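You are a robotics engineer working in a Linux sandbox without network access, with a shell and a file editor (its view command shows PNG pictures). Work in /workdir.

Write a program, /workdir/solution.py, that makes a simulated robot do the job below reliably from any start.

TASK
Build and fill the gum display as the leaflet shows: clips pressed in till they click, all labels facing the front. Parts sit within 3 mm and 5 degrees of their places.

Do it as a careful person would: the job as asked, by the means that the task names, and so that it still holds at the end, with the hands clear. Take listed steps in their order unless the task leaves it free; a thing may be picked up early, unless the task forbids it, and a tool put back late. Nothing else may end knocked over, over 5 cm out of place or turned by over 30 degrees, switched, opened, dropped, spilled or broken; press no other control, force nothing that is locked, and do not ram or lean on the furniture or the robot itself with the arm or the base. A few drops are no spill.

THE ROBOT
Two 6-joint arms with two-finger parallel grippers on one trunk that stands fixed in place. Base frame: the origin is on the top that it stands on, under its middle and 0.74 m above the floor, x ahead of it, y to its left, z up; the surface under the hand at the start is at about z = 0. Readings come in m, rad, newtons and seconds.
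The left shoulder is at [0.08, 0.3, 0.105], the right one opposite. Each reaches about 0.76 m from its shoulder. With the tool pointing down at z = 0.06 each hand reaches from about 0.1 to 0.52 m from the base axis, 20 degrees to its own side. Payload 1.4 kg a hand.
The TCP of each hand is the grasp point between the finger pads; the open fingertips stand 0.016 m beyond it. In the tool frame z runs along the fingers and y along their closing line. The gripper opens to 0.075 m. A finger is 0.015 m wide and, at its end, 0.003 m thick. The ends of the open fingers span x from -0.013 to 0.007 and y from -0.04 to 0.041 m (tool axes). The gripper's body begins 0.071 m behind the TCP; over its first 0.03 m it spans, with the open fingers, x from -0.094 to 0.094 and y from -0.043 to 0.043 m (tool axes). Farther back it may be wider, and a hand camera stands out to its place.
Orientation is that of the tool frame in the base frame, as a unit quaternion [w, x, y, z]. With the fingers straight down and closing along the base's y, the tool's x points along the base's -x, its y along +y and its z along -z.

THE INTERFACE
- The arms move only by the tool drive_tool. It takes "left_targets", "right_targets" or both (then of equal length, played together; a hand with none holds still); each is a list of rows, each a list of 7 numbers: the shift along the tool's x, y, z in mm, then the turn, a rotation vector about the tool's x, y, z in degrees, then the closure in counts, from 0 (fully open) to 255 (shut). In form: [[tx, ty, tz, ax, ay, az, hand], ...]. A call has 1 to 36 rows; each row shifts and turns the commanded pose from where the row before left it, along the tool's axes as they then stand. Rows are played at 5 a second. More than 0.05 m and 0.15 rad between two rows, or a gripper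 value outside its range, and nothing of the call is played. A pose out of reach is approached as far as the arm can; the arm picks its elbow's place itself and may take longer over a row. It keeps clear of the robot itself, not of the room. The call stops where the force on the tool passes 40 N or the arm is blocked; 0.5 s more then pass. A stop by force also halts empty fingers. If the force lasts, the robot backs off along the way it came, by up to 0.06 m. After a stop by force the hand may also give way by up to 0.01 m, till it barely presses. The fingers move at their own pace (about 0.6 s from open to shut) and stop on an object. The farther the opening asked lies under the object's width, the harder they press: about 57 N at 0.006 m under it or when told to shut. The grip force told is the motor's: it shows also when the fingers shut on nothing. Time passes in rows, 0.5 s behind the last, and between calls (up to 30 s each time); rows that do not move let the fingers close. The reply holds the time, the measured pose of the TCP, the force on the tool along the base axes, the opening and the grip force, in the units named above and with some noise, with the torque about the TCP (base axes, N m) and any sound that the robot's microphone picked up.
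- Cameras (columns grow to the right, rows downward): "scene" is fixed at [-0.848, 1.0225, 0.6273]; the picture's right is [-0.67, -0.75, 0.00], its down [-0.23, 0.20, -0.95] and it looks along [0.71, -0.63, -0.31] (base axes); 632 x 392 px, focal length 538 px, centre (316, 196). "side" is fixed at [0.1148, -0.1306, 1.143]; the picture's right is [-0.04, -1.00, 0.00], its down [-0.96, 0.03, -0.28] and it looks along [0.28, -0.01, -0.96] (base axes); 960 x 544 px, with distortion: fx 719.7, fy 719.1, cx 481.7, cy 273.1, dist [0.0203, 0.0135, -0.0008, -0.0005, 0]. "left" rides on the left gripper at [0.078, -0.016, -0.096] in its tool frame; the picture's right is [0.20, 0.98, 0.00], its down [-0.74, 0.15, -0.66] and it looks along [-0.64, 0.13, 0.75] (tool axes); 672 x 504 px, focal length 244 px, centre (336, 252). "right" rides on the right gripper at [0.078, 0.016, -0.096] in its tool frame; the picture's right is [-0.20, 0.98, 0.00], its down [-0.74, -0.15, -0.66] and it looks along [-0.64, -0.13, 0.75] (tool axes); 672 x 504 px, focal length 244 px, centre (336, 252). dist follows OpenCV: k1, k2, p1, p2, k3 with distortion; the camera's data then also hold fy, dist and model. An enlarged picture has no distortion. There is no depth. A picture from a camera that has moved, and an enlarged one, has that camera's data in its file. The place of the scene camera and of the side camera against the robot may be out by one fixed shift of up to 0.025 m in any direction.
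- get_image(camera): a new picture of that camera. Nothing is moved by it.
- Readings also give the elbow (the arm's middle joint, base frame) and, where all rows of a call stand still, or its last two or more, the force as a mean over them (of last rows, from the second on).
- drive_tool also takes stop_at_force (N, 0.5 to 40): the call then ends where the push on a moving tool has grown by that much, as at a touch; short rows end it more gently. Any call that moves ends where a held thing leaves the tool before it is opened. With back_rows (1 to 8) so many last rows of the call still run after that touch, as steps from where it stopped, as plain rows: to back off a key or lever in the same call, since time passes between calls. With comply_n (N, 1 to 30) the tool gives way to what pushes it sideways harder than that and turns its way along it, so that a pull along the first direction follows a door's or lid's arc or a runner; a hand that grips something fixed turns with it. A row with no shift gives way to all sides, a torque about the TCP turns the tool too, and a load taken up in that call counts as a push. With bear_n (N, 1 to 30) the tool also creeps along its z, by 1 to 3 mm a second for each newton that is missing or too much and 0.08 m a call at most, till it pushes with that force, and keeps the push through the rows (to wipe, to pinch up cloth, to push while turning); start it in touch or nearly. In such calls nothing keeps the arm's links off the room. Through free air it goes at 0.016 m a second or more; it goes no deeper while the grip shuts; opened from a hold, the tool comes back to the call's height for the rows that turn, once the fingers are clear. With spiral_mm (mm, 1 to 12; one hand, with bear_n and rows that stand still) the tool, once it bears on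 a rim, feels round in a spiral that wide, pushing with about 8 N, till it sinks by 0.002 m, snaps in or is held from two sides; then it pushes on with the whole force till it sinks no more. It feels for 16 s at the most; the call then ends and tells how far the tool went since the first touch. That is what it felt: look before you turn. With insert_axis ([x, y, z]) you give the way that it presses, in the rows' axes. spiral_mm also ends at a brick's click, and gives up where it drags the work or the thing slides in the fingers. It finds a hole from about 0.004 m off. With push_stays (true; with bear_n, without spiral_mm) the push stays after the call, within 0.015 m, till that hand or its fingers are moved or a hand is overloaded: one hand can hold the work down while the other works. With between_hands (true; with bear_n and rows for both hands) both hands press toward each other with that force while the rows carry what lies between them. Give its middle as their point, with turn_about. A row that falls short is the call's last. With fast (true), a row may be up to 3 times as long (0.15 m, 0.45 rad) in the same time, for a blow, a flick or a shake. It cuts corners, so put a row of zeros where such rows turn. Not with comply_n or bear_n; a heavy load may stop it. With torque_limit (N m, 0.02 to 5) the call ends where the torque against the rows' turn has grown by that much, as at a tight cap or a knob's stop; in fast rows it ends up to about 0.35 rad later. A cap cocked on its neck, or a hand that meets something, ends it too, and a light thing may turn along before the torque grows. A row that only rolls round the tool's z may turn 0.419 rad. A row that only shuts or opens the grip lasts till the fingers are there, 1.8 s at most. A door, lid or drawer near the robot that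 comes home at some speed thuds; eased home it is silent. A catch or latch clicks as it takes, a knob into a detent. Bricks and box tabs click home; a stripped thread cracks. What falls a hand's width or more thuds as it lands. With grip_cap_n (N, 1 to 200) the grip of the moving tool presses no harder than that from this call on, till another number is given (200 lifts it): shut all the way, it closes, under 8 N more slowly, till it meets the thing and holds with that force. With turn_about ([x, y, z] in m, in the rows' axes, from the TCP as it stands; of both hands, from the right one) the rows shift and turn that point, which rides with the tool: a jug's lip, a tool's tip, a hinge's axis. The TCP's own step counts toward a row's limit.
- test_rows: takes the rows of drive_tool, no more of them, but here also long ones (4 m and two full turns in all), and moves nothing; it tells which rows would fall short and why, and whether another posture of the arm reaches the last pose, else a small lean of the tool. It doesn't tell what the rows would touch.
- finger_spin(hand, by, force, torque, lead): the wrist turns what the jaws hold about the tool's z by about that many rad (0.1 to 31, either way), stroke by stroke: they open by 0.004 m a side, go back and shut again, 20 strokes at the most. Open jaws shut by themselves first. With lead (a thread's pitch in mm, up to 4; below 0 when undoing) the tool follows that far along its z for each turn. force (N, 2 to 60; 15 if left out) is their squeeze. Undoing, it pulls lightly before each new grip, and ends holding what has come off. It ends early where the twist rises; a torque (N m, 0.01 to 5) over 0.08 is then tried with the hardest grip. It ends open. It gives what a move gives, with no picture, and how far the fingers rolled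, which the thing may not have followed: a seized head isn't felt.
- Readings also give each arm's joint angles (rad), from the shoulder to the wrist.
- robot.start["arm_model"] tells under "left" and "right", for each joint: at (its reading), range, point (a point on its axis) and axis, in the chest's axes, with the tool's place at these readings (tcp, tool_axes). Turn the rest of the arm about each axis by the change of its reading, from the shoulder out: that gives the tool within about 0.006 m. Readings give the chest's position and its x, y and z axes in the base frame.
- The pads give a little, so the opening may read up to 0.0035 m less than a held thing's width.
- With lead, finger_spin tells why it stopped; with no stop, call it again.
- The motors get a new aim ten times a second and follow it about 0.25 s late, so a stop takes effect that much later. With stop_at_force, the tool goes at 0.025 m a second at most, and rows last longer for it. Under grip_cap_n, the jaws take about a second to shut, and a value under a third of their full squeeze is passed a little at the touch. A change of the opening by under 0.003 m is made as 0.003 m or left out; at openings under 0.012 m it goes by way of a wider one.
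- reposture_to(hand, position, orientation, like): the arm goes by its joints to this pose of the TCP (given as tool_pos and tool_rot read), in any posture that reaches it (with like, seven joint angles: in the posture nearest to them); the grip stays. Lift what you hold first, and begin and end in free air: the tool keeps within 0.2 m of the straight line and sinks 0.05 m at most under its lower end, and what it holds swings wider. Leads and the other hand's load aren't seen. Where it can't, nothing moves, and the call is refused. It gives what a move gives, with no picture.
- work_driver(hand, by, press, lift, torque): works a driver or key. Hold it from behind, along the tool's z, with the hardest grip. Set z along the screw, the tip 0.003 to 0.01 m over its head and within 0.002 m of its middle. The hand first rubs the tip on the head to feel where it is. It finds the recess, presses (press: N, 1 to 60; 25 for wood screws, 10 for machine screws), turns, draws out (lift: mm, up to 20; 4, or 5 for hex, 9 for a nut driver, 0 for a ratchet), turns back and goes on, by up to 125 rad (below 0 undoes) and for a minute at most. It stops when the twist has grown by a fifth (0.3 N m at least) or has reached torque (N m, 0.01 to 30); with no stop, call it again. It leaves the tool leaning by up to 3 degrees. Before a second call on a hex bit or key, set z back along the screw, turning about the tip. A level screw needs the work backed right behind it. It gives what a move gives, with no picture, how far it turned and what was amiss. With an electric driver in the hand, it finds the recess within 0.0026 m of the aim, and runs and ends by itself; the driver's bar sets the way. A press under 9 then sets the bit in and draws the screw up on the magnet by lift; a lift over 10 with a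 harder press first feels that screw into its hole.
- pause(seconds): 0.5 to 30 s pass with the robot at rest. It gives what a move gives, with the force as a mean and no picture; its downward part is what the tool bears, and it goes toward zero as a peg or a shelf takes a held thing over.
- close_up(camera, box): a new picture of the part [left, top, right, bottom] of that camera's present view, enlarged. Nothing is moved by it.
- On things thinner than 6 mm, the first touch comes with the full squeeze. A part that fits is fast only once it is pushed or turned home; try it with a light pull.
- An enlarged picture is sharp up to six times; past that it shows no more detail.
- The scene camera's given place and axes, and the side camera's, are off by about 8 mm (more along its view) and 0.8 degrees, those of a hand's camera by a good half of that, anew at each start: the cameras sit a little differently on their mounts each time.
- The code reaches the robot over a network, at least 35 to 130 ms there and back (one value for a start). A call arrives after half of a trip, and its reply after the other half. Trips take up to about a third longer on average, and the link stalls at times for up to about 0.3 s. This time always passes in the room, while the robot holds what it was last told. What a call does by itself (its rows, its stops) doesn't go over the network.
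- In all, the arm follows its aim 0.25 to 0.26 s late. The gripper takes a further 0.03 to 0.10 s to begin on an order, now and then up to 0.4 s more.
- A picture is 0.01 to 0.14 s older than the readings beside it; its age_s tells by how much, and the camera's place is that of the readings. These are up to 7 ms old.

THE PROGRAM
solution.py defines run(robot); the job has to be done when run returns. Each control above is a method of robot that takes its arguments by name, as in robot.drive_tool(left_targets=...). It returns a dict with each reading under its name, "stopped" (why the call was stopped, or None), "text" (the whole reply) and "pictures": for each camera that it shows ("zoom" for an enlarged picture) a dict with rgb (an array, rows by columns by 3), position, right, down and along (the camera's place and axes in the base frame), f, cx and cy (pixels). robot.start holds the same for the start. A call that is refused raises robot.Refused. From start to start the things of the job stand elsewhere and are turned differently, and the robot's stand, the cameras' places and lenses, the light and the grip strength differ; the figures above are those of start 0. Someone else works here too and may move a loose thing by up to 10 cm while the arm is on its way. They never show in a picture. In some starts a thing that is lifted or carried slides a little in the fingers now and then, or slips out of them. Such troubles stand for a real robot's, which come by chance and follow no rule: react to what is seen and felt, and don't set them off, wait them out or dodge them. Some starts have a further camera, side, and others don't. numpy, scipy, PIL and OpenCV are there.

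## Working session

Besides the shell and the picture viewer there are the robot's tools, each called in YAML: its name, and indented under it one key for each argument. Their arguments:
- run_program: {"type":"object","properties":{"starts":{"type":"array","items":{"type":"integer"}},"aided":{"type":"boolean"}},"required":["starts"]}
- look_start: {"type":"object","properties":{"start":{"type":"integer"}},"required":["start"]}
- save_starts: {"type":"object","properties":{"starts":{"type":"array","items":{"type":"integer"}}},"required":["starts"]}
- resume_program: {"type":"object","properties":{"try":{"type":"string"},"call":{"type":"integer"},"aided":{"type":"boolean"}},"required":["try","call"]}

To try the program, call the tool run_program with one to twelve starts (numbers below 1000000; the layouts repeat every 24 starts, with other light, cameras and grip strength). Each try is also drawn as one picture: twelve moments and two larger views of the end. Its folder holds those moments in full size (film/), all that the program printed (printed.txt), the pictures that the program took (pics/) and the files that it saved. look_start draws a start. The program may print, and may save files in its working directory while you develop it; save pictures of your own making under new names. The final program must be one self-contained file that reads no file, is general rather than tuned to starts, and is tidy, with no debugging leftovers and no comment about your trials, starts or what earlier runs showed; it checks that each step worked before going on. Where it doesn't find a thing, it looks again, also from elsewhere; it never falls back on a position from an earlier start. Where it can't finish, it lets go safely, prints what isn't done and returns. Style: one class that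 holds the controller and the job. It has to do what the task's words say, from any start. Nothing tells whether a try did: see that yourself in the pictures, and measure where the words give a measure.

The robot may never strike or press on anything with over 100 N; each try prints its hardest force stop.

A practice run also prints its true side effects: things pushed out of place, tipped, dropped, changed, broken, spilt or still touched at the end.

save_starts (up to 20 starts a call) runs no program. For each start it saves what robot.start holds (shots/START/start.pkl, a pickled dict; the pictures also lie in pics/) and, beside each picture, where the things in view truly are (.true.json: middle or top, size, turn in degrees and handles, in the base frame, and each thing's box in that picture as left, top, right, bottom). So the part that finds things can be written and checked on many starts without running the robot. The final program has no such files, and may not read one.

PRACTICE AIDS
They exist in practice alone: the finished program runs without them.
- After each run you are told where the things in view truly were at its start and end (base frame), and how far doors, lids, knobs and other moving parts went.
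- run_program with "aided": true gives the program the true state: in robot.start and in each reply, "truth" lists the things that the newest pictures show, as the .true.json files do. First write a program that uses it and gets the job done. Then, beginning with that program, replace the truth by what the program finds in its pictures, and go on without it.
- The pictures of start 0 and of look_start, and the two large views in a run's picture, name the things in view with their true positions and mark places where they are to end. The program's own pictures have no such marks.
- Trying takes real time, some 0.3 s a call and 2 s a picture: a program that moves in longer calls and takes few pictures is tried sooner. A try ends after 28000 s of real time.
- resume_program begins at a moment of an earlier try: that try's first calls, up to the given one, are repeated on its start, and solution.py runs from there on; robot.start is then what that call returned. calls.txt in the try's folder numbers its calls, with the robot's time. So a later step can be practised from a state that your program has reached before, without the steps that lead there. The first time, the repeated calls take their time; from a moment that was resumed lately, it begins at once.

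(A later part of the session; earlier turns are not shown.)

```bash
cd /workdir && ls && cat mk.sh && wc -l src/*.py solution.py && cat src/i_job.py
```

```text
arms.pkl
ba.py
basefit.pkl
basefit.py
cal.pkl
cases_base.pkl
cases_divider.pkl
cases_pot.pkl
cases_pot2.pkl
cases_pusher.pkl
cases_rail.pkl
cases_sign.pkl
cases_ticket.pkl
ck.py
cl.py
data.py
dump.py
dv.py
ed.py
endck.py
endpic.py
ends.txt
found.pkl
fr.py
grect.py
kb.pkl
kb.py
kb2.py
kb3.py
kin0.py
kinfit.py
lg.sh
map.py
mk.sh
mont.py
old
pb.py
pics
ps.py
ps2.py
ps3.py
ps4.py
ps5.py
ps6.py
rect.py
rp.py
runs
sg.py
shots
sim.py
sm.py
solution.py
src
start0
t1.py
t10.py
t11.py
t12.py
t13.py
t14.py
t2.py
t3.py
t4.py
t5.py
t6.py
t7.py
t8.py
t9.py
t_mount.py
tab.py
tl.py
tr.py
tune.py
v
worlds
cat src/a_geo.py src/b_shapes.py src/c_vision.py src/g_find.py src/d_cal.py src/e_space.py src/f_grips.py src/h_plan.py src/i_job.py "$@" > ${OUT:-solution.py}
   210 src/a_geo.py
   209 src/b_shapes.py
   273 src/c_vision.py
    76 src/d_cal.py
    29 src/dev.py
    40 src/e1.py
    18 src/e2.py
    18 src/e3.py
   198 src/e_space.py
   164 src/f_grips.py
   116 src/g_find.py
    74 src/h_plan.py
  1013 src/i_job.py
    47 src/kin.py
     2 src/r_all.py
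     3 src/r_drop.py
     9 src/r_sign.py
     7 src/r_sign2.py
     2 src/r_survey.py
    25 src/vis0.py
     9 src/x1.py
    53 src/x2.py
    23 src/x3.py
    36 src/x4.py
    21 src/x5.py
    86 src/x_exp.py
   136 src/z_dev.py
  2333 solution.py
  5230 total
# ---------------------------------------------------------------- the controller and the job

PICTURE = np.array([672, 504])
CLEAR_VIEW = np.array([336, 125])
SURVEY = ((1.7, 0.6, -1.9, -0.35), (1.2, 0.5, -1.9, 0.7), (0.7, 0.6, -1.9), (0, 0.6, -1.9), (-0.8, 0.5, -1.9),
          (-0.9, -0.6, 1.9), (-0.1, -0.6, 1.9, 0.3), (0.5, -0.6, 1.9))
WORKSPACE = np.array([0.38, 0, 0]), (0.42, 0.9)
SHAKE = np.outer([1, -0.85, 0.7, -0.55, 0.4, -0.25, 0], [0.45, 0.75, -0.65, 0.7, 0.7, 0.6]) * DEG
GOOD_FIT = 0.55
IN_HOLDER = shift(0.004 * Z)
EMPTY = 0.6 * MM
DOUBT = 1.2 * MM
BLIND = 6 * MM
NEARLY = 4
TRIES = 9


def high_posture(hand, yaw, lean, roll, stretch=0.0):
    """A posture well above everything on the table; the right arm mirrors the left."""
    return np.array([yaw * SIDE[hand], stretch - 0.2, 1.5 - 1.2 * stretch, 1.45, lean * SIDE[hand], roll * SIDE[hand]])


class DisplayBuilder:
    """Finds the parts with the hand cameras and sets them into the display's base.

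    Poses are true ones, in the base frame; an arm's q and aim are joint angles as its motors read them.
    A step that does not work out raises RuntimeError.
    """

    def __init__(self, robot):
        self.robot = robot
        self.rng = np.random.default_rng(0)
        self.kinds = make_kinds()
        self.places = make_places(self.kinds)
        self.things = []
        self.lost = []
        self.last_seen = None
        self.base = None
        self.clicked = False
        self.trouble = None
        self.arms = {hand: Record(hand=hand, errors=np.zeros(ERROR_COUNT), root=arm_root(hand), trim=np.zeros(6),
                                  mount=nominal_mount(hand), table=None, load=None, grip=None, failures=[],
                                  asked_opening=FULL_OPENING)
                     for hand in SIDE}
        self.read(robot.start)
        for arm in self.arms.values():
            arm.aim = arm.q

    # ------------------------------------------------------------ moving

    def read(self, reply):
        self.clicked |= "snap" in str(reply.get("heard"))
        for hand, arm in self.arms.items():
            arm.joints, arm.opening = reply[hand + "_joint angles"], reply[hand + "_opening"]
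            q = (np.delete(arm.joints, 2) - [0, 0, 0, 0, np.pi / 2, 0]) * np.where([1, 0, 0, 0, 1, 1], -SIDE[hand], 1)
            rounding = reply[hand + "_tool_pos"] - forward(arm_root(hand), q)[:3, 3]
            arm.q = q + np.linalg.pinv(jacobian(arm_root(hand), q)[:3]) @ rounding
            if arm.load:
                arm.load.pose = self.tool(arm) @ inv(arm.grip.pose)

    def tool(self, arm):
        return forward(arm.root, true_joints(arm.errors, arm.q))

    def rows(self, arm, postures):
        T = forward(arm_root(arm.hand), np.r_[[arm.aim], postures])
        steps = inv(T[:-1]) @ T[1:]
        closure = np.full(len(steps), 255 * np.clip(1 - arm.asked_opening / FULL_OPENING, 0, 1))
        return {arm.hand + "_targets": np.c_[steps[:, :3, 3] / MM, rotvec(steps[:, :3, :3]) / DEG, closure].tolist()}

    def drive(self, arm, postures):
        """Plays a row for each posture."""
        for chunk in np.array_split(postures.clip(JOINT_LOW, JOINT_HIGH), (len(postures) + 35) // 36):
            reply = self.robot.drive_tool(**self.rows(arm, chunk))
            self.read(reply)
            arm.aim = chunk[-1]
            halt = reply["stopped"] or next((reply[key] for key in reply if "out of reach" in key), None)
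            if halt:
                arm.aim, arm.trim = arm.q, np.zeros(6)
                self.attempt(self.anchor, arm)
                raise RuntimeError(f"the {arm.hand} arm was stopped: {halt}")

    def anchor(self, arm):
        """Sets an arm's commanded pose outright; rows only move it on, so that it drifts."""
        T = forward(arm_root(arm.hand), arm.aim)
        quaternion = np.roll(Rotation.from_matrix(T[:3, :3]).as_quat(), 1)
        self.read(self.robot.reposture_to(hand=arm.hand, position=T[:3, 3].tolist(),
                                          orientation=quaternion.tolist(), like=arm.joints))

    def set_opening(self, arm, opening):
        arm.asked_opening = opening
        self.drive(arm, arm.aim[None])

    def other_things(self, *spared):
        return [thing for thing in self.things if not any(thing is each for each in spared)]

    def space(self, arm, opening, ignored=(), load=(), other=None):
        offset, obstacles = arm.errors[:6] * ERROR_SPREAD[:6], FIXTURES + obstacles_of(self.other_things(*ignored))
        return Record(root=arm.root, tool=tool_balls(opening, load), obstacles=obstacles, other=other, floor=0.0,
                      low=JOINT_LOW + offset + 0.02, high=JOINT_HIGH + offset - 0.02)

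    def present_space(self, arm):
        other = self.arms[OTHER[arm.hand]]
        load = apply(inv(arm.grip.pose), arm.load.kind.points) if arm.load else ()
        balls = arm_balls(other.root, true_joints(other.errors, other.q), tool_balls(other.opening))
        return self.space(arm, max(arm.opening, arm.asked_opening), [arm.load], load, balls * [1, 1, 1, 1.2])

    def posture(self, arm, T):
        """The readings at which the tool has these poses."""
        q = read_joints(arm.errors, inverse(arm.root, T))
        if (slack(q) < -0.01).any():
            raise RuntimeError(f"the {arm.hand} arm cannot reach")
        return q.clip(JOINT_LOW, JOINT_HIGH)

    def travel(self, arm, q):
        """Goes to a posture by a way that keeps clear of everything known."""
        path = find_path(self.present_space(arm), *true_joints(arm.errors, np.array([arm.q, q])), self.rng)
        if not path:
            raise RuntimeError(f"no free way for the {arm.hand} arm")
        arm.trim = np.zeros(6)
        self.drive(arm, paced([arm.aim, *read_joints(arm.errors, np.array(path[1:]))]))

    def slide(self, arm, T, gain=0.0, shake=0.0, step=0.015):
        """Goes straight to a pose.

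        The gain is the share of the arm's present lag that is made up for, short of bearing down hard.
        A fading shake at the end overcomes friction.
        """
        down = lean_per_newton(arm.root, arm.q, FINGER_TIP * Z)
        trim = arm.trim + gain * (arm.aim - arm.trim - arm.q)
        push = dot(trim * JOINT_STIFFNESS, down) / dot(down * JOINT_STIFFNESS, down)
        arm.trim = trim - max(push - 10, 0) * down
        start = self.tool(arm)
        way = gap(T, start)
        poses = nudge(start, np.linspace(0 * way, way, int(norm(way[:3]) / 0.012) + 2)[1:])
        rows = paced([arm.aim, *self.posture(arm, poses) + arm.trim], step)
        self.drive(arm, np.r_[rows, rows[-1] + shake * SHAKE] if shake else rows)

    def settle(self, arm, T, points, tolerance, gains, shake=0.0):
        """Goes to a pose until the given points of the tool are within a tolerance (x, y, z) of their places."""
        for gain in gains:
            self.slide(arm, T, gain, shake)
            if norm((apply(self.tool(arm), points) - apply(T, points)) / tolerance).max() < 1:
                break

    def press(self, arm, T, force):
        """Bears down on the held part with the tool at pose T, rocking it a little."""
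        q = self.posture(arm, T)
        aim = q + arm.trim + force * lean_per_newton(arm.root, q, inv(arm.grip.pose)[:3, 3])
        ways = self.rng.choice([-1, 1], 3)[[0, 1, 1, 1, 0, 2]]
        self.drive(arm, np.r_[paced([arm.aim, aim], 0.008), aim + ways * SHAKE * (force / 22 + 0.7)])

    def park(self, arm):
        q = high_posture(arm.hand, 1.0, 0, 0)
        if stride(arm.aim, q) > 0.01:
            self.travel(arm, q)
            self.attempt(self.anchor, arm)

    def make_way(self, arm):
        other = self.arms[OTHER[arm.hand]]
        if not other.load:
            self.park(other)

    # ------------------------------------------------------------ seeing

    def look(self, arm, around=None):
        """A picture from the hand's camera, enlarged round the given points if there are any."""
        if around is None:
            picture = self.robot.get_image(camera=arm.hand)["pictures"][arm.hand]
        else:
            pixels = project(arm.lens, apply(inv(self.tool(arm) @ arm.mount), around)).clip(0, PICTURE)
            size = PICTURE * np.clip(((np.ptp(pixels, axis=0) + 50) / PICTURE).max(), 0.2, 1)
            corner = ((pixels.min(0) + pixels.max(0) - size) / 2).clip(0, PICTURE - size)
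            box = np.r_[corner, corner + size].tolist()
            picture = self.robot.close_up(camera=arm.hand, box=box)["pictures"]["zoom"]
        axes = Rotation.from_matrix(np.c_[picture["right"], picture["down"], picture["along"]]).as_matrix()
        other = self.arms[OTHER[arm.hand]]
        view = Record(rgb=np.uint8(picture["rgb"]), focal=picture["f"], hand=arm.hand, opening=arm.opening,
                      centre=np.array([picture["cx"], picture["cy"]]) - 0.5, maps={},
                      q=inverse(arm_root(arm.hand), pose(axes, picture["position"]) @ inv(nominal_mount(arm.hand))),
                      other=(other, other.q, other.opening))
        if around is None:
            arm.lens = Record(focal=view.focal, centre=view.centre)
        return self.placed_view(view)

    def placed_view(self, view):
        """Gives a view its camera's pose and the robot's solids, by what is now known of the arms' errors."""
        arm = self.arms[view.hand]
        view.tool = forward(arm.root, true_joints(arm.errors, view.q))
        view.pose = view.tool @ arm.mount
        view.robot = [apply(*solid) for solid in ROBOT_SOLIDS]
        view.robot += arm_solids(arm, view.q, view.opening, ()) + arm_solids(*view.other)
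        if arm.table is not None:
            view.table = exposed(arm.table, view.rgb)
        return view

    def cover(self, views, *spared):
        """Hides the robot (1) and the known things (2) from the search for silhouettes."""
        solids = [apply(thing.pose, solid) for thing in self.other_things(*spared) for solid in thing.kind.shape.solids]
        for view in views:
            view.covered = paint(view, view.robot) + 2 * paint(view, solids)

    def unlike(self, kind):
        """The known things that cannot be mistaken for a part of this kind."""
        return [thing for thing in self.things if thing is self.base or kind.colour not in (thing.kind.colour, "white")]

    def hiders(self, thing, solids):
        """Half spaces of these solids of the robot and of all things but one."""
        hulls = [half_spaces(solid / MM) for solid in solids]
        return hulls + [hull @ inv(t.pose) for t in self.other_things(thing) for hull in t.kind.shape.hulls]

    def blockers(self, view, thing):
        """Half spaces of the solids that may hide part of a thing in a view."""
        points = apply(thing.pose, thing.kind.points)
        return [hull - [0, 0, 0, 1.5 * MM] for hull in self.hiders(thing, view.robot)
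                if behind(hull, view.pose[:3, 3], points, 0.02).any()]

    def fit(self, view, thing, prior, guesses=None):
        """The best fit of a thing's edges to a view, begun at its known pose or at each of the guesses."""
        kind, fits, blockers = thing.kind, [], self.blockers(view, thing)
        view = with_edges(view, kind.face)
        for guess in [thing.pose] * 2 if guesses is None else guesses:
            found = search(kind.shape, guess, prior, view, blockers, self.rng)
            if kind.is_pot and guesses is not None:
                guess, found = [guess, found] @ label_turn(found, view, kind.colour, blockers)
            fits.append(refine(kind.shape, found, guess, 4 * prior, view, blockers))
        return max(fits, key=lambda fit: fit.quality)

    def fit_tumbled(self, views, thing):
        """The best fit, to the last of these views, of a part that lies near its known place at any angle.

        Its quality is marked down unless all views show the part's colour there, and the part rests on something.
        """
        self.cover(views, thing, *self.unlike(thing.kind))
        scores, poses = tumbled(thing.kind, views, centre_of(thing), self.rng)
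        fit = self.fit(views[-1], thing, spread(4, 6), likeliest(scores, poses, 12))
        found = Record(kind=thing.kind, pose=fit.pose)
        share = np.median([colour_share(found, view, self.hiders(thing, view.robot)) for view in views])
        free = min(self.room_for(thing, fit.pose), corners_of(found)[:, 2].min())
        fit.quality -= max(0.7 - share, 0) + 25 * max(abs(free) - 4 * MM, 0) + (scores.max() < 0.15)
        return fit

    def measure(self, arm, thing, prior, doubts=()):
        """Where a hand's camera finds a thing, weighed against where it was expected; None if it does not show.

        Where the fit is poor it searches farther, and from the further poses given as doubts.
        """
        def merit(fit):
            step = gap(fit.pose, thing.pose, centre)
            return fit.quality - 0.012 * min(step @ np.linalg.solve(prior + 6 * fit.covariance, step), 150) ** 0.5

        view, range_, centre = self.look(arm, corners_of(thing)), 3 * prior + spread(0.7, 0.4), thing.kind.shape.centre
        fit = self.fit(view, thing, range_)
        for guesses, enough in (([thing.pose] * 5, GOOD_FIT + 0.15), (doubts, GOOD_FIT + 0.05)):
            if fit.quality < enough and len(guesses):
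                wider = max((self.fit(view, thing, 9 * range_, [guess]) for guess in guesses), key=merit)
                fit = wider if merit(wider) > merit(fit) + 0.02 else fit
        if min(fit.quality, merit(fit) + 0.04) < GOOD_FIT:
            return None
        if norm(gap(fit.guess, thing.pose)) > 0.1:
            return Record(pose=fit.pose, covariance=6 * fit.covariance, moved=True)
< truncated lines 368-831 >
...mbda each: norm(centre_of(each) - centre_of(thing)))
        for each in near[:5]:
            self.things = self.other_things(each)
            freed = each is not thing and self.improvise(thing)
            self.things = things
            if freed:
                return each
        return None

    # ------------------------------------------------------------ handling the parts

    def grasp(self, arm, thing, grip, standoff=0.0):
        """Comes up to a part, looks at it once more and closes the fingers on it; less deep again if they jam."""
        arm.asked_opening = grip.width + GRIP_PLAY
        grip.pattern.cost += FAILURE_COST
        arm.failures.append(thing.pose @ grip.pose)
        self.travel(arm, self.posture(arm, thing.pose @ grip.pose @ grip.back @ shift(-standoff * Z)))
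        found = self.measure(arm, thing, spread([1.8, 1.8, 1.2], [0.7, 0.7, 1]))
        if not found:
            raise RuntimeError(f"the {thing.kind.name} is not where it should be")
        T = found.pose @ grip.pose
        self.slide(arm, T @ grip.back @ shift(0.013 * Z))
        self.settle(arm, T, np.array([FINGER_TIP * Z]), 1.2 * MM, (1, 0.6, 0.6, 0.6))
        hold = aligned(inv(found.pose) @ self.tool(arm), grip, thing.kind)
        arm.grip = Record(**{**vars(grip), "pose": hold, "faults": 0})
        self.set_opening(arm, 0)
        if standoff and arm.opening > grip.width + 2.5 * MM:
            self.set_opening(arm, grip.width + GRIP_PLAY)
            self.slide(arm, T @ shift(-0.006 * Z), shake=0.6)
            self.set_opening(arm, 0)
        if not self.holds(arm) or arm.opening > grip.width + (2.5 if grip.pattern is grip else 6) * MM:
            self.let_go(arm)
            raise RuntimeError(f"the fingers did not get the {thing.kind.name}")
        arm.load = thing
        grip.pattern.cost -= FAILURE_COST
        arm.failures.pop()

    def holds(self, arm):
        return arm.opening > max(arm.grip.width - 5 * MM, EMPTY)

    def holder(self):
        return next((arm for arm in self.arms.values() if arm.load), None)

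    def let_go(self, arm, pushing=True, rocks=False):
        """Takes the push off the held part, opens, bit by bit if the part rocks, and backs away from it."""
        arm.load, width = None, max(arm.opening, arm.grip.width)
        if pushing:
            self.drive(arm, paced([arm.aim, arm.q], 0.02))
        for play in (3.2 * MM, 6.6 * MM) if rocks else ():
            self.set_opening(arm, width + play)
            self.robot.pause(seconds=2)
        self.set_opening(arm, width + RELEASE_PLAY)
        arm.trim = np.zeros(6)
        self.slide(arm, self.tool(arm) @ arm.grip.back)

    def lift(self, arm):
        q = raised(self.present_space(arm), true_joints(arm.errors, arm.q), arm.load.kind.lift[2])
        self.settle(arm, forward(arm.root, q), np.zeros((1, 3)), 7 * MM, (0, 1, 1))
        self.measure_load(arm)

    def hand_over(self, giver, T, taker, grip):
        thing = giver.load
        self.travel(giver, self.posture(giver, T @ giver.grip.pose))
        self.measure_load(giver)
        found = self.attempt(self.go_and_see, taker, thing, []) and self.measure(taker, thing, spread(3, 1.5))
        if found:
            thing.pose, giver.grip.pose = found.pose, inv(found.pose) @ self.tool(giver)
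        self.grasp(taker, thing, grip, 0.008)
        self.let_go(giver)
        self.park(giver)
        self.measure_load(taker)

    def set_down(self, arm, T):
        thing, tool = arm.load, T @ arm.grip.pose
        self.travel(arm, self.posture(arm, shift(thing.kind.lift) @ tool))
        self.slide(arm, shift(0.008 * Z) @ tool)
        self.slide(arm, shift(-0.001 * Z) @ tool, 1.0)
        self.let_go(arm)
        thing.pose = T

    def gauge(self, arm, helper, goal):
        """How the held part stands to its goal on the base, by its own hand's camera and by the helper's.

        It tells the tool's pose with the part home, how far the corners of the part's sole are off, and how surely.
        """
        thing, sole, centre = arm.load, arm.load.kind.sole, arm.load.kind.shape.centre
        found = self.against_base(arm, thing, self.measure_load(arm))
        second = helper and self.measure(helper, thing, spread(3, 1.5))
        if second:
            found = blend(found, self.against_base(helper, thing, second), centre)
        doubts = [carried(found.covariance, goal[:3, :3] @ (corner - centre))[:2, :2].trace() for corner in sole]
        in_hand = inv(self.tool(arm)) @ self.base.pose @ found.pose
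        return Record(home=self.base.pose @ goal @ inv(in_hand), sole=apply(in_hand, sole),
                      off=apply(found.pose, sole) - apply(goal, sole), doubt=max(doubts) ** 0.5)

    def lower(self, arm, place, state):
        """Brings the held part just over its place, and then down till it has entered or touches."""
        tolerance = np.array([0.7, 0.7, 2]) * MM
        self.settle(arm, shift((place.depth + 0.003) * Z) @ state.home, state.sole, tolerance, [0.6] * 5, 0.8)
        entered = shift(max(place.depth - 0.006, 0 if place.depth else -0.002) * Z) @ state.home
        self.slide(arm, entered, step=0.004)
        if place.depth:
            self.press(arm, entered, 3)

    def press_home(self, arm, place, state):
        """Brings a part that has entered to the bottom, and a clip on till it clicks."""
        self.slide(arm, state.home, step=0.005)
        for force in PRESS_FORCES if place.clips else (4,):
            off = (apply(self.tool(arm), state.sole) - apply(state.home, state.sole)).mean(0)
            if self.clicked or norm(off[:2]) > 0.008:
                break
            self.press(arm, shift(min(off[2], 0) * Z) @ state.home, force)

    def insert(self, arm, place, goal):
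        """Brings the held part into its place; the other hand's camera helps where its own sees too little."""
        thing, other, helper, before = arm.load, self.arms[OTHER[arm.hand]], None, []
        if self.misfit(thing, place) > NEARLY:
            self.travel(arm, self.posture(arm, self.base.pose @ shift(ENTRY) @ goal @ arm.grip.pose))
        state = self.gauge(arm, helper, goal)
        for count in range(9):
            if count % 3 == 2 or state.doubt > BLIND or not before and (count or state.doubt > DOUBT):
                mouth = apply(self.base.pose @ goal, thing.kind.sole) + place.depth * Z
                helper = other if self.attempt(self.go_and_see, other, thing, before, mouth) else None
            if state.doubt < BLIND:
                self.slide(arm, shift((place.depth + 0.009) * Z) @ state.home, shake=0.8)
            blind, state = state.doubt > BLIND, self.gauge(arm, helper, goal)
            if blind or state.doubt > BLIND:
                continue
            self.lower(arm, place, state)
            state = self.gauge(arm, helper, goal)
            highest = max(place.depth - 1.5 * MM, 2.2 * MM)
            farthest = 1.1 * MM + (state.doubt if place.depth else 0.1 * MM * count)
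            entered = state.off[:, 2].max() < highest and norm(state.off[:, :2]).max() < farthest
            if entered and place.depth:
                self.attempt(self.press_home, arm, place, state)
            if self.clicked or entered and not place.clips:
                return
        arm.grip.pattern.cost += FAILURE_COST
        arm.grip.faults += 1
        raise RuntimeError(f"the {thing.kind.name} does not go into its place")

    def seat(self, arm, place, goal):
        """Sets the held part into its place and leaves it there, if it has clicked or is seen to be in."""
        thing, self.clicked = arm.load, False
        if not self.attempt(self.insert, arm, place, goal) and not self.clicked:
            raise self.trouble
        place.thing, thing.pose = thing, self.base.pose @ goal
        self.let_go(arm, not thing.kind.is_pot, thing.kind.name == "sign")
        if not place.clips:
            self.check(arm, place, 0, thing.kind.is_pot)

    # ------------------------------------------------------------ the job

    def pick(self, place):
        """Takes up the handiest part for a place or, where that cannot be got at, a neighbour that is in the way."""
        if self.lost or self.missing():
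            self.look_round()
        things = [thing for thing in self.loose() if thing.kind is place.kind]
        if not things:
            raise RuntimeError(f"no {place.kind.name} is in sight")
        plans = [(self.plan(thing, place), thing) for thing in list(filter(self.over_base, things)) or things]
        step, thing = min(plans, key=lambda item: item[0].cost if item[0] else np.inf)
        self.inspect(step.arm if step else self.nearer_arm(thing), thing)
        step = self.first_step(thing, place)
        if not step:
            thing = self.hindrance(thing)
            step = thing and self.first_step(thing, place)
        if not step:
            for arm in self.arms.values():
                arm.failures.clear()
            raise RuntimeError(f"the {place.kind.name} cannot be got at")
        self.make_way(step.arm)
        self.grasp(step.arm, thing, step.grip)
        if step.action != "seat" or self.misfit(thing, place) > NEARLY:
            self.lift(step.arm)

    def advance(self, place):
        """Takes up a part for a place, and seats it or leaves it where it can be taken better."""
        if not self.holder():
            self.pick(place)
        for _ in range(5):
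            arm = self.holder()
            if not arm:
                break
            step = self.plan(arm.load, place) if arm.load.kind is place.kind else None
            if not step:
                self.put_away(arm)
            elif step.action == "pass":
                self.hand_over(arm, step.pose, *step.taker)
            elif step.action == "rest":
                place.kind.stations.table_costs[step.station] += FAILURE_COST
                self.set_down(arm, step.pose)
            else:
                self.seat(arm, place, step.pose)

    def recover(self):
        """Gets the hands clear after a step has gone wrong; a part stays in hand unless its grip keeps failing."""
        for arm in sorted(self.arms.values(), key=lambda arm: bool(arm.load)):
            if arm.load:
                self.set_opening(arm, 0)
                if not self.holds(arm):
                    self.things, self.last_seen, arm.load = self.other_things(arm.load), centre_of(arm.load), None
            elif not arm.asked_opening:
                self.attempt(self.let_go, arm)
            if not arm.load:
                arm.asked_opening = max(arm.asked_opening, RELEASE_PLAY)
                self.park(arm)
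        arm = self.holder()
        if arm:
            arm.grip.faults += 1
            self.attempt(self.lift, arm)
            if arm.grip.faults >= (9 if arm.load.kind.name == "sign" else 3):
                self.attempt(self.put_away, arm)
        self.check_base()

    def put_away(self, arm):
        """Sets the held part down on a free spot of the table, as level as its grip allows."""
        thing, kind, count = arm.load, arm.load.kind, 8000
        where = self.rng.uniform([0.1, -0.7, 0], [0.55, 0.7, 0], (count, 3))
        lying = turn(2, self.rng.uniform(0, 2 * np.pi, count), where) @ self.rng.choice(kind.stances, count)
        tilts = self.rng.normal(0, [0.3, 0.3, 0], (count, 3)) * self.rng.integers(2, size=(count, 1))
        poses = pose(rot(tilts), where) @ shift(-where) @ lying
        poses[:, 2, 3] -= apply(poses, kind.points)[..., 2].min(1)
        hand, tools = tool_balls(arm.grip.width + GRIP_PLAY), poses @ arm.grip.pose
        costs = reach_costs(arm, tools, shift(kind.lift) @ tools, tools @ arm.grip.back) + 12 * norm(tilts)
        costs += 8 * crowding(self.table_room(thing, lying)) + 5 * abs(norm(where - centre_of(thing)) - 0.2)
        costs += 10 * (norm(where - arm.root[:3, 3]) - 0.42).clip(0) + 8 * kind.is_pot * (lying[:, 2, 2] < 0.5)
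        costs[(apply(tools, hand[:, :3])[..., 2] - hand[:, 3]).min(1) < 1.2 * MM] = np.inf
        for k in np.argsort(costs)[:150]:
            if np.isfinite(costs[k]) and self.grip_costs(arm, [arm.grip], thing, poses[k]) < 3:
                self.set_down(arm, poses[k])
                thing.pose = lying[k]
                return
        raise RuntimeError(f"there is no room to set the {kind.name} down")

    def prepare(self):
        for arm in self.arms.values():
            path = [arm.q, raised(self.space(arm, 0), arm.q, 0.07), np.r_[arm.q[0], -0.1, 1.5, 1.4, 0, arm.q[5]]]
            self.drive(arm, paced(path))
        for arm in self.arms.values():
            self.park(arm)
        views = self.survey(0.3 * bool(self.trouble))
        self.learn_cameras(views)
        self.find_base(views)
        self.find_fixtures(views)
        self.take_stock(views)
        for place in self.places:
            alike = [kind.stations for kind in self.kinds.values() if kind.stations and kind.shape is place.kind.shape]
            place.kind.stations = alike[0] if alike else make_stations(place.kind, self.arms.values(), self.rng)

    def attempt(self, step, *arguments):
        """Takes a step and tells whether it worked."""
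        try:
            step(*arguments)
        except (RuntimeError, ValueError, cv2.error, self.robot.Refused) as trouble:
            self.trouble = trouble
            return False
        return True

    def fill(self, places, lenience):
        """Fills these places row by row and looks them over; tells whether all parts then sit right."""
        while not all(place.thing for place in places):
            unfilled, holder = [place for place in places if not place.thing], self.holder()
            place = min((place for place in unfilled if place.row == unfilled[0].row),
                        key=lambda place: (bool(holder) and holder.load.kind is not place.kind, place.tries // 3))
            if place.tries == TRIES:
                return False
            place.tries += 1
            if not self.attempt(self.advance, place):
                any(self.attempt(self.recover) for _ in range(3))
            if all(place.thing for place in places):
                for place in places:
                    if not place.clips:
                        self.attempt(self.check, self.nearer_arm(self.base), place, lenience)
        return True

    def build(self):
        if any(self.attempt(self.prepare) for _ in range(3)) and self.fill(self.places[:-1], 0.15):
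            self.fill(self.places, 0.4)
        for _ in range(3):
            if self.holder():
                self.attempt(self.put_away, self.holder())
            for arm in self.arms.values():
                self.attempt(self.make_way, arm)
        undone = [place.kind.name for place in self.places if not place.thing]
        print(f"Not done: {', '.join(undone)} ({self.trouble})." if undone else "The display is built and filled.")


def run(robot):
    DisplayBuilder(robot).build()
```

```bash
cd /workdir && sed -n 225,500p src/i_job.py
```

```text
            fits.append(refine(kind.shape, found, guess, 4 * prior, view, blockers))
        return max(fits, key=lambda fit: fit.quality)

    def fit_tumbled(self, views, thing):
        """The best fit, to the last of these views, of a part that lies near its known place at any angle.

        Its quality is marked down unless all views show the part's colour there, and the part rests on something.
        """
        self.cover(views, thing, *self.unlike(thing.kind))
        scores, poses = tumbled(thing.kind, views, centre_of(thing), self.rng)
        fit = self.fit(views[-1], thing, spread(4, 6), likeliest(scores, poses, 12))
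        found = Record(kind=thing.kind, pose=fit.pose)
        share = np.median([colour_share(found, view, self.hiders(thing, view.robot)) for view in views])
        free = min(self.room_for(thing, fit.pose), corners_of(found)[:, 2].min())
        fit.quality -= max(0.7 - share, 0) + 25 * max(abs(free) - 4 * MM, 0) + (scores.max() < 0.15)
        return fit

    def measure(self, arm, thing, prior, doubts=()):
        """Where a hand's camera finds a thing, weighed against where it was expected; None if it does not show.

        Where the fit is poor it searches farther, and from the further poses given as doubts.
        """
        def merit(fit):
            step = gap(fit.pose, thing.pose, centre)
            return fit.quality - 0.012 * min(step @ np.linalg.solve(prior + 6 * fit.covariance, step), 150) ** 0.5

        view, range_, centre = self.look(arm, corners_of(thing)), 3 * prior + spread(0.7, 0.4), thing.kind.shape.centre
        fit = self.fit(view, thing, range_)
        for guesses, enough in (([thing.pose] * 5, GOOD_FIT + 0.15), (doubts, GOOD_FIT + 0.05)):
            if fit.quality < enough and len(guesses):
                wider = max((self.fit(view, thing, 9 * range_, [guess]) for guess in guesses), key=merit)
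                fit = wider if merit(wider) > merit(fit) + 0.02 else fit
        if min(fit.quality, merit(fit) + 0.04) < GOOD_FIT:
            return None
        if norm(gap(fit.guess, thing.pose)) > 0.1:
            return Record(pose=fit.pose, covariance=6 * fit.covariance, moved=True)
        return weighed(fit, prior, centre)

    def measure_load(self, arm):
        """Checks how the held part sits in the fingers."""
        tool = self.tool(arm)
        swings = self.rng.normal(0, [0.2, 0.5, 0.2], (16, 3)) @ tool[:3, :3].T
        doubts = nudge(arm.load.pose, np.c_[0 * swings, swings], apply(arm.grip.pose, 0.01 * Z))
        found = self.measure(arm, arm.load, spread([1.5, 0.5, 1.5], [1.5, 2, 1], tool[:3, :3]), doubts)
        if not found or not self.holds(arm):
            raise RuntimeError(f"the {arm.load.kind.name} has slipped")
        if found.moved:
            arm.load.pose, arm.grip.pose = found.pose, inv(found.pose) @ tool
        return found

    def against_base(self, arm, thing, found):
        """Takes an arm's own error out of a part's measured pose, by how the base looks to the same camera."""
        base = self.measure(arm, self.base, spread(2, 0.5)) or Record(pose=self.base.pose, covariance=spread(8, 1.5))
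        covariance = found.covariance + carried(base.covariance, centre_of(thing) - centre_of(self.base))
        self.move_base(base.pose, 0.4)
        return Record(pose=inv(base.pose) @ found.pose, covariance=turned(covariance, self.base.pose[:3, :3].T))

    def move_base(self, seen, share):
        """Moves the base, and what is on it, along the table by a share of the way to where it was seen."""
        change = nudge(np.eye(4), share * gap(seen, self.base.pose) * [1, 1, 0, 0, 0, 1], self.base.pose[:3, 3])
        for thing in [self.base] + [place.thing for place in self.places if place.thing]:
            thing.pose = change @ thing.pose

    def go_and_see(self, arm, thing, before, points=None):
        """Brings the camera to a clear view of a thing, or of some points at it, that is unlike those before."""
        points = apply(thing.pose, thing.kind.points[::4]) if points is None else points
        radius, space = thing.kind.shape.radius, self.present_space(arm)
        space.floor, space.other[:, 3] = 0.075, space.other[:, 3] + 0.02
        other = self.arms[OTHER[arm.hand]]
        near, far = 0.19 + 0.6 * radius, 0.27 + 0.8 * radius + 0.14 * bool(other.load)
        q, steepness = viewpoints(arm, points.mean(0), (near, far), self.rng)
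        free = room(space, q[:500]) > ROOM
        if not free.any():
            raise RuntimeError(f"the {arm.hand} camera cannot get a view of the {thing.kind.name}")
        q, steepness = q[:500][free], steepness[:500][free]
        cameras = forward(arm.root, q) @ arm.mount
        eyes, pixels = cameras[:, :3, 3], project(arm.lens, apply(inv(cameras), points))
        hulls = self.hiders(thing, [apply(*ROBOT_SOLIDS[0]), *arm_solids(other, other.q, other.opening)])
        hidden = np.mean([np.any([behind(hull, point, eyes) for hull in hulls], 0) for point in points + 2 * MM * Z], 0)
        hidden += (abs(pixels - CLEAR_VIEW) > CLEAR_VIEW - 15).any(2).mean(1)
        costs = 6 * hidden + 3 * abs(steepness - 0.82) + 3 * norm(eyes - points.mean(0)) + stride(q, arm.q)
        traits = np.c_[0.8 * q, 5 * eyes]
        if before:
            costs -= cdist(traits, before).min(1)
        before.append(traits[costs.argmin()])
        self.travel(arm, read_joints(arm.errors, q[costs.argmin()]).clip(JOINT_LOW, JOINT_HIGH))

    def survey(self, wander=0.0):
        """Pictures of the whole table from both hands."""
        views = []
        for arm in self.arms.values():
            self.make_way(arm)
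            arm.asked_opening = FULL_OPENING
            for yaw, *rest in SURVEY:
                self.travel(arm, high_posture(arm.hand, yaw + self.rng.uniform(-wander, wander), *rest))
                views.append(self.look(arm))
        return views

    def learn_cameras(self, views):
        """Finds each camera's colour cast from the table, and its seat from the fingers that it sees."""
        shape, prior = fingers_shape(FULL_OPENING), spread(4, 0.35)
        for arm in self.arms.values():
            own = [view for view in views if view.hand == arm.hand]
            arm.table, fits = table_colour(own), []
            for view in own:
                view = with_edges(self.placed_view(view), "dark")
                view.pose = nominal_mount(arm.hand)
                found = search(shape, np.eye(4), prior, view, [], self.rng)
                fits.append(refine(shape, found, np.eye(4), prior, view, []))
            fits = sorted(fits, key=lambda fit: -fit.quality)[:3]
            arm.fingers = Record(pose=nudge(np.eye(4), gap(stacked(fits, "pose"), np.eye(4)).mean(0)),
                                 root=np.linalg.cholesky(fits[0].covariance + spread(0.3, 0.1)))
            arm.mount = true_mount(arm, arm.errors)

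    def find_base(self, views):
        """Finds the base, and the errors of both arms from how it looks to them in many postures."""
        kind, found = self.kinds["base"], []
        self.cover([self.placed_view(view) for view in views])
        for view in views:
            for spot in spots(kind, [view], *WORKSPACE)[:2]:
                scores, poses = match(kind, [view], spot)
                if scores.max() > 0.35:
                    guess = Record(kind=kind, pose=poses[scores.argmax()])
                    quarters = guess.pose @ turn(2, np.arange(4) * np.pi / 2)
                    found.append((self.fit(view, guess, spread([6, 6, 10], [1.5, 1.5, 3]), quarters), view))
        best = max((fit for fit, _ in found), key=lambda fit: fit.quality, default=None)
        if not best or best.quality < GOOD_FIT:
            raise RuntimeError("the base is not in sight")
        level = turn(2, np.arctan2(best.pose[1, 0], best.pose[0, 0]), best.pose[:3, 3] * [1, 1, 0])
        found = [(fit, view) for fit, view in found if fit.quality > GOOD_FIT and norm(gap(fit.pose, level)) < 0.3]
        sightings = [sighting(view, fit, kind.shape.centre) for fit, view in found
                     if all(fit.quality > other.quality - 0.12 for other, its in found if its.hand == view.hand)]
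        self.base = Record(kind=kind, pose=calibrate(self.arms, sightings, level))
        self.find_fixtures(views)
        for arm in self.arms.values():
            self.make_way(arm)
            before = []
            for _ in range(5):
                self.go_and_see(arm, self.base, before)
                view = self.look(arm, corners_of(self.base))
                J = jacobian(arm.root, view.q, apply(inv(view.tool), centre_of(self.base)))
                fit = self.fit(view, self.base, J @ J.T * DEG ** 2 + spread(3, 0.3), [self.base.pose] * 3)
                if fit.quality > GOOD_FIT + 0.12:
                    sightings.append(sighting(view, fit, kind.shape.centre))
                    self.base.pose = calibrate(self.arms, sightings, self.base.pose)

    def discover(self, names, views, least):
        """Adds things of the named kinds where their silhouettes fit best, the clearest first."""
        def rated(name, spot):
            scores, poses = match(self.kinds[name], views, spot)
            return Record(name=name, spot=spot, score=scores.max(), pose=poses[scores.argmax()])

        self.cover(views)
        candidates = [rated(name, spot) for name in sorted(set(names))
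                      for spot in spots(self.kinds[name], views, *WORKSPACE)[:4 * names.count(name) + 4]]
        while candidates and max(c.score for c in candidates) > least:
            best = max(candidates, key=lambda c: c.score)
            self.things.append(Record(kind=self.kinds[best.name], pose=best.pose))
            names.remove(best.name)
            self.cover(views)
            reach = 2.5 * self.kinds[best.name].shape.radius
            candidates = [rated(c.name, c.spot) if norm(c.spot - best.spot) < reach else c
                          for c in candidates if c.name in names]

    def polish(self, thing, views, prior):
        """Corrects a thing's place on the table by its edges in the views that show most of it; tells how they fit."""
        def shown(view):
            return len(outline(thing.kind.shape, thing.pose, view, self.blockers(view, thing)).points)

        fits = [self.fit(view, thing, prior) for view in sorted(views, key=shown)[-3:]]
        centre = thing.kind.shape.centre
        step = np.median(gap(stacked(fits, "pose"), thing.pose, centre), 0)
        thing.pose = nudge(thing.pose, step * [1, 1, 0, 0, 0, 1], centre)
        return stacked(fits, "quality").mean()

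    def clearest(self, kind, views, matches, prior, offset=np.eye(4)):
        """Of the things that these matches of silhouettes point to, the one whose edges fit best, and how well."""
        things = [Record(kind=kind, pose=poses[scores.argmax()] @ offset) for scores, poses in matches]
        rated = [(thing, self.polish(thing, views, prior)) for thing in things]
        return max(rated, key=lambda item: item[1], default=(None, 0))

    def find_fixtures(self, views):
        """Finds the tall things round the base: the leaflet, the cartons, and the sign in its holder."""
        self.things, kind = [self.base], self.kinds["leaflet"]
        self.cover([self.placed_view(view) for view in views])
        beyond = centre_of(self.base) + [(x, y, 0.1) for x in (0.25, 0.4) for y in (-0.15, 0, 0.15)]
        matches = [match(kind, views, spot) for spot in beyond]
        self.things.append(self.clearest(kind, views, matches, spread([12, 12, 3], [0.5, 0.5, 3]))[0])
        self.discover(["carton"] * 2, views, 0.25)
        self.find_sign(views)

    def find_sign(self, views):
        """Finds the brown holder over which the sign's edges fit best, and which way the sign faces."""
        kind = self.kinds["holder"]
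        holders = [thing for thing in self.things if thing.kind is kind]
        self.cover(views, *holders)
        matches = [match(kind, views, spot) for spot in spots(kind, views, *WORKSPACE)[:6]]
        sign, quality = self.clearest(self.kinds["sign"], views, matches, spread([8, 8, 2], [0.5, 0.5, 4]), IN_HOLDER)
        if quality > GOOD_FIT:
            if sum(print_ahead(sign, view) for view in views) < 0:
                sign.pose = sign.pose @ turn(2, np.pi)
            self.things = self.other_things(*holders) + [Record(kind=kind, pose=sign.pose @ inv(IN_HOLDER)), sign]

    def missing(self):
        """The names of the parts that are still needed and not known to lie anywhere."""
        names = [place.kind.name for place in self.places if not place.thing]
        for thing in self.loose():
            names.remove(thing.kind.name)
        return names

    def take_stock(self, views):
        self.discover(self.missing(), views, 0.25)

    def search_near(self, kind, point):
        """Looks round a point from close by for a part that has fallen onto or against other things."""
        region, before, views, fits = Record(kind=self.base.kind, pose=shift(point + 0.03 * Z)), [], [], []
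        arm = self.nearer_arm(region)
        self.make_way(arm)
        for _ in range(3):
            self.go_and_see(arm, region, before)
            views.append(self.look(arm, point + slab(300, 300, 0, 70) * MM))
        self.cover(views, *self.unlike(kind))
        higher = Record(**{**vars(kind), "rests": np.r_[shift(0.01 * Z) @ kind.rests, shift(0.045 * Z) @ kind.rests]})
        for spot in spots(higher, views, point, (0.16, 0.16))[:4]:
            thing = Record(kind=kind, pose=shift(spot - kind.shape.centre))
            fits += [self.fit_tumbled(views[k:] + views[:k], thing) for k in (0, 1)]
        best = max(fits, key=lambda fit: fit.quality, default=None)
        if best and best.quality > GOOD_FIT + 0.1:
            self.things.append(Record(kind=kind, pose=best.pose))

    def look_round(self):
        """Looks anew where the loose parts lie, and for those that are missing."""
        views = self.survey(0.3)
        self.things, self.lost = self.other_things(*self.lost), []
        for thing in filter(self.on_table, self.loose()):
            self.follow(thing, views)
        if "sign" in self.missing():
            self.find_sign(views)
        self.discover(self.missing(), views, 0.5)
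        for name in self.missing():
            self.cover(views, *self.unlike(self.kinds[name]))
            for point in [self.last_seen, *spots(self.kinds[name], views, *WORKSPACE)[:2], centre_of(self.base)]:
                if point is not None and name in self.missing():
                    self.attempt(self.search_near, self.kinds[name], point * [1, 1, 0])
        self.take_stock(views)

    def loose(self):
        return [thing for thing in self.things
                if thing.kind.grips and not any(place.thing is thing for place in self.places)]

    def over_base(self, thing):
        return (abs(apply(inv(self.base.pose), centre_of(thing))) < self.base.kind.shape.corners.max(0))[:2].all()

    def on_table(self, thing):
        heights = apply(thing.kind.stances, thing.kind.shape.centre[None])[..., 2]
        return abs(heights - centre_of(thing)[2]).min() < 5 * MM and not self.over_base(thing)

    def nearer_arm(self, thing):
        return self.arms["left" if centre_of(thing)[1] > 0 else "right"]

    def misfit(self, thing, place):
        """How far a part is from a place, as a share of what the task allows."""
        off = gap(thing.pose, self.base.pose @ place.pose @ place.kind.twins, place.kind.shape.centre)
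        return np.maximum(norm(off[:, :3]) / (3 * MM), norm(off[:, 3:]) / (5 * DEG)).min()

    def follow(self, thing, views):
        """Moves a loose part to where the views show it, at its place or near it."""
        self.cover(views, thing)
        centre, best = centre_of(thing), 0.2
        for spot in [centre] + spots(thing.kind, views, centre * [1, 1, 0], (0.15, 0.15))[:4]:
            scores, poses = match(thing.kind, views, spot)
            scores -= norm((spot - centre)[:2]) + 0.04 * norm(gap(poses, thing.pose)[:, 3:]).clip(max=1.5)
            if scores.max() > best:
                best, found = scores.max(), poses[scores.argmax()]
            if best > 0.5:
                break
```

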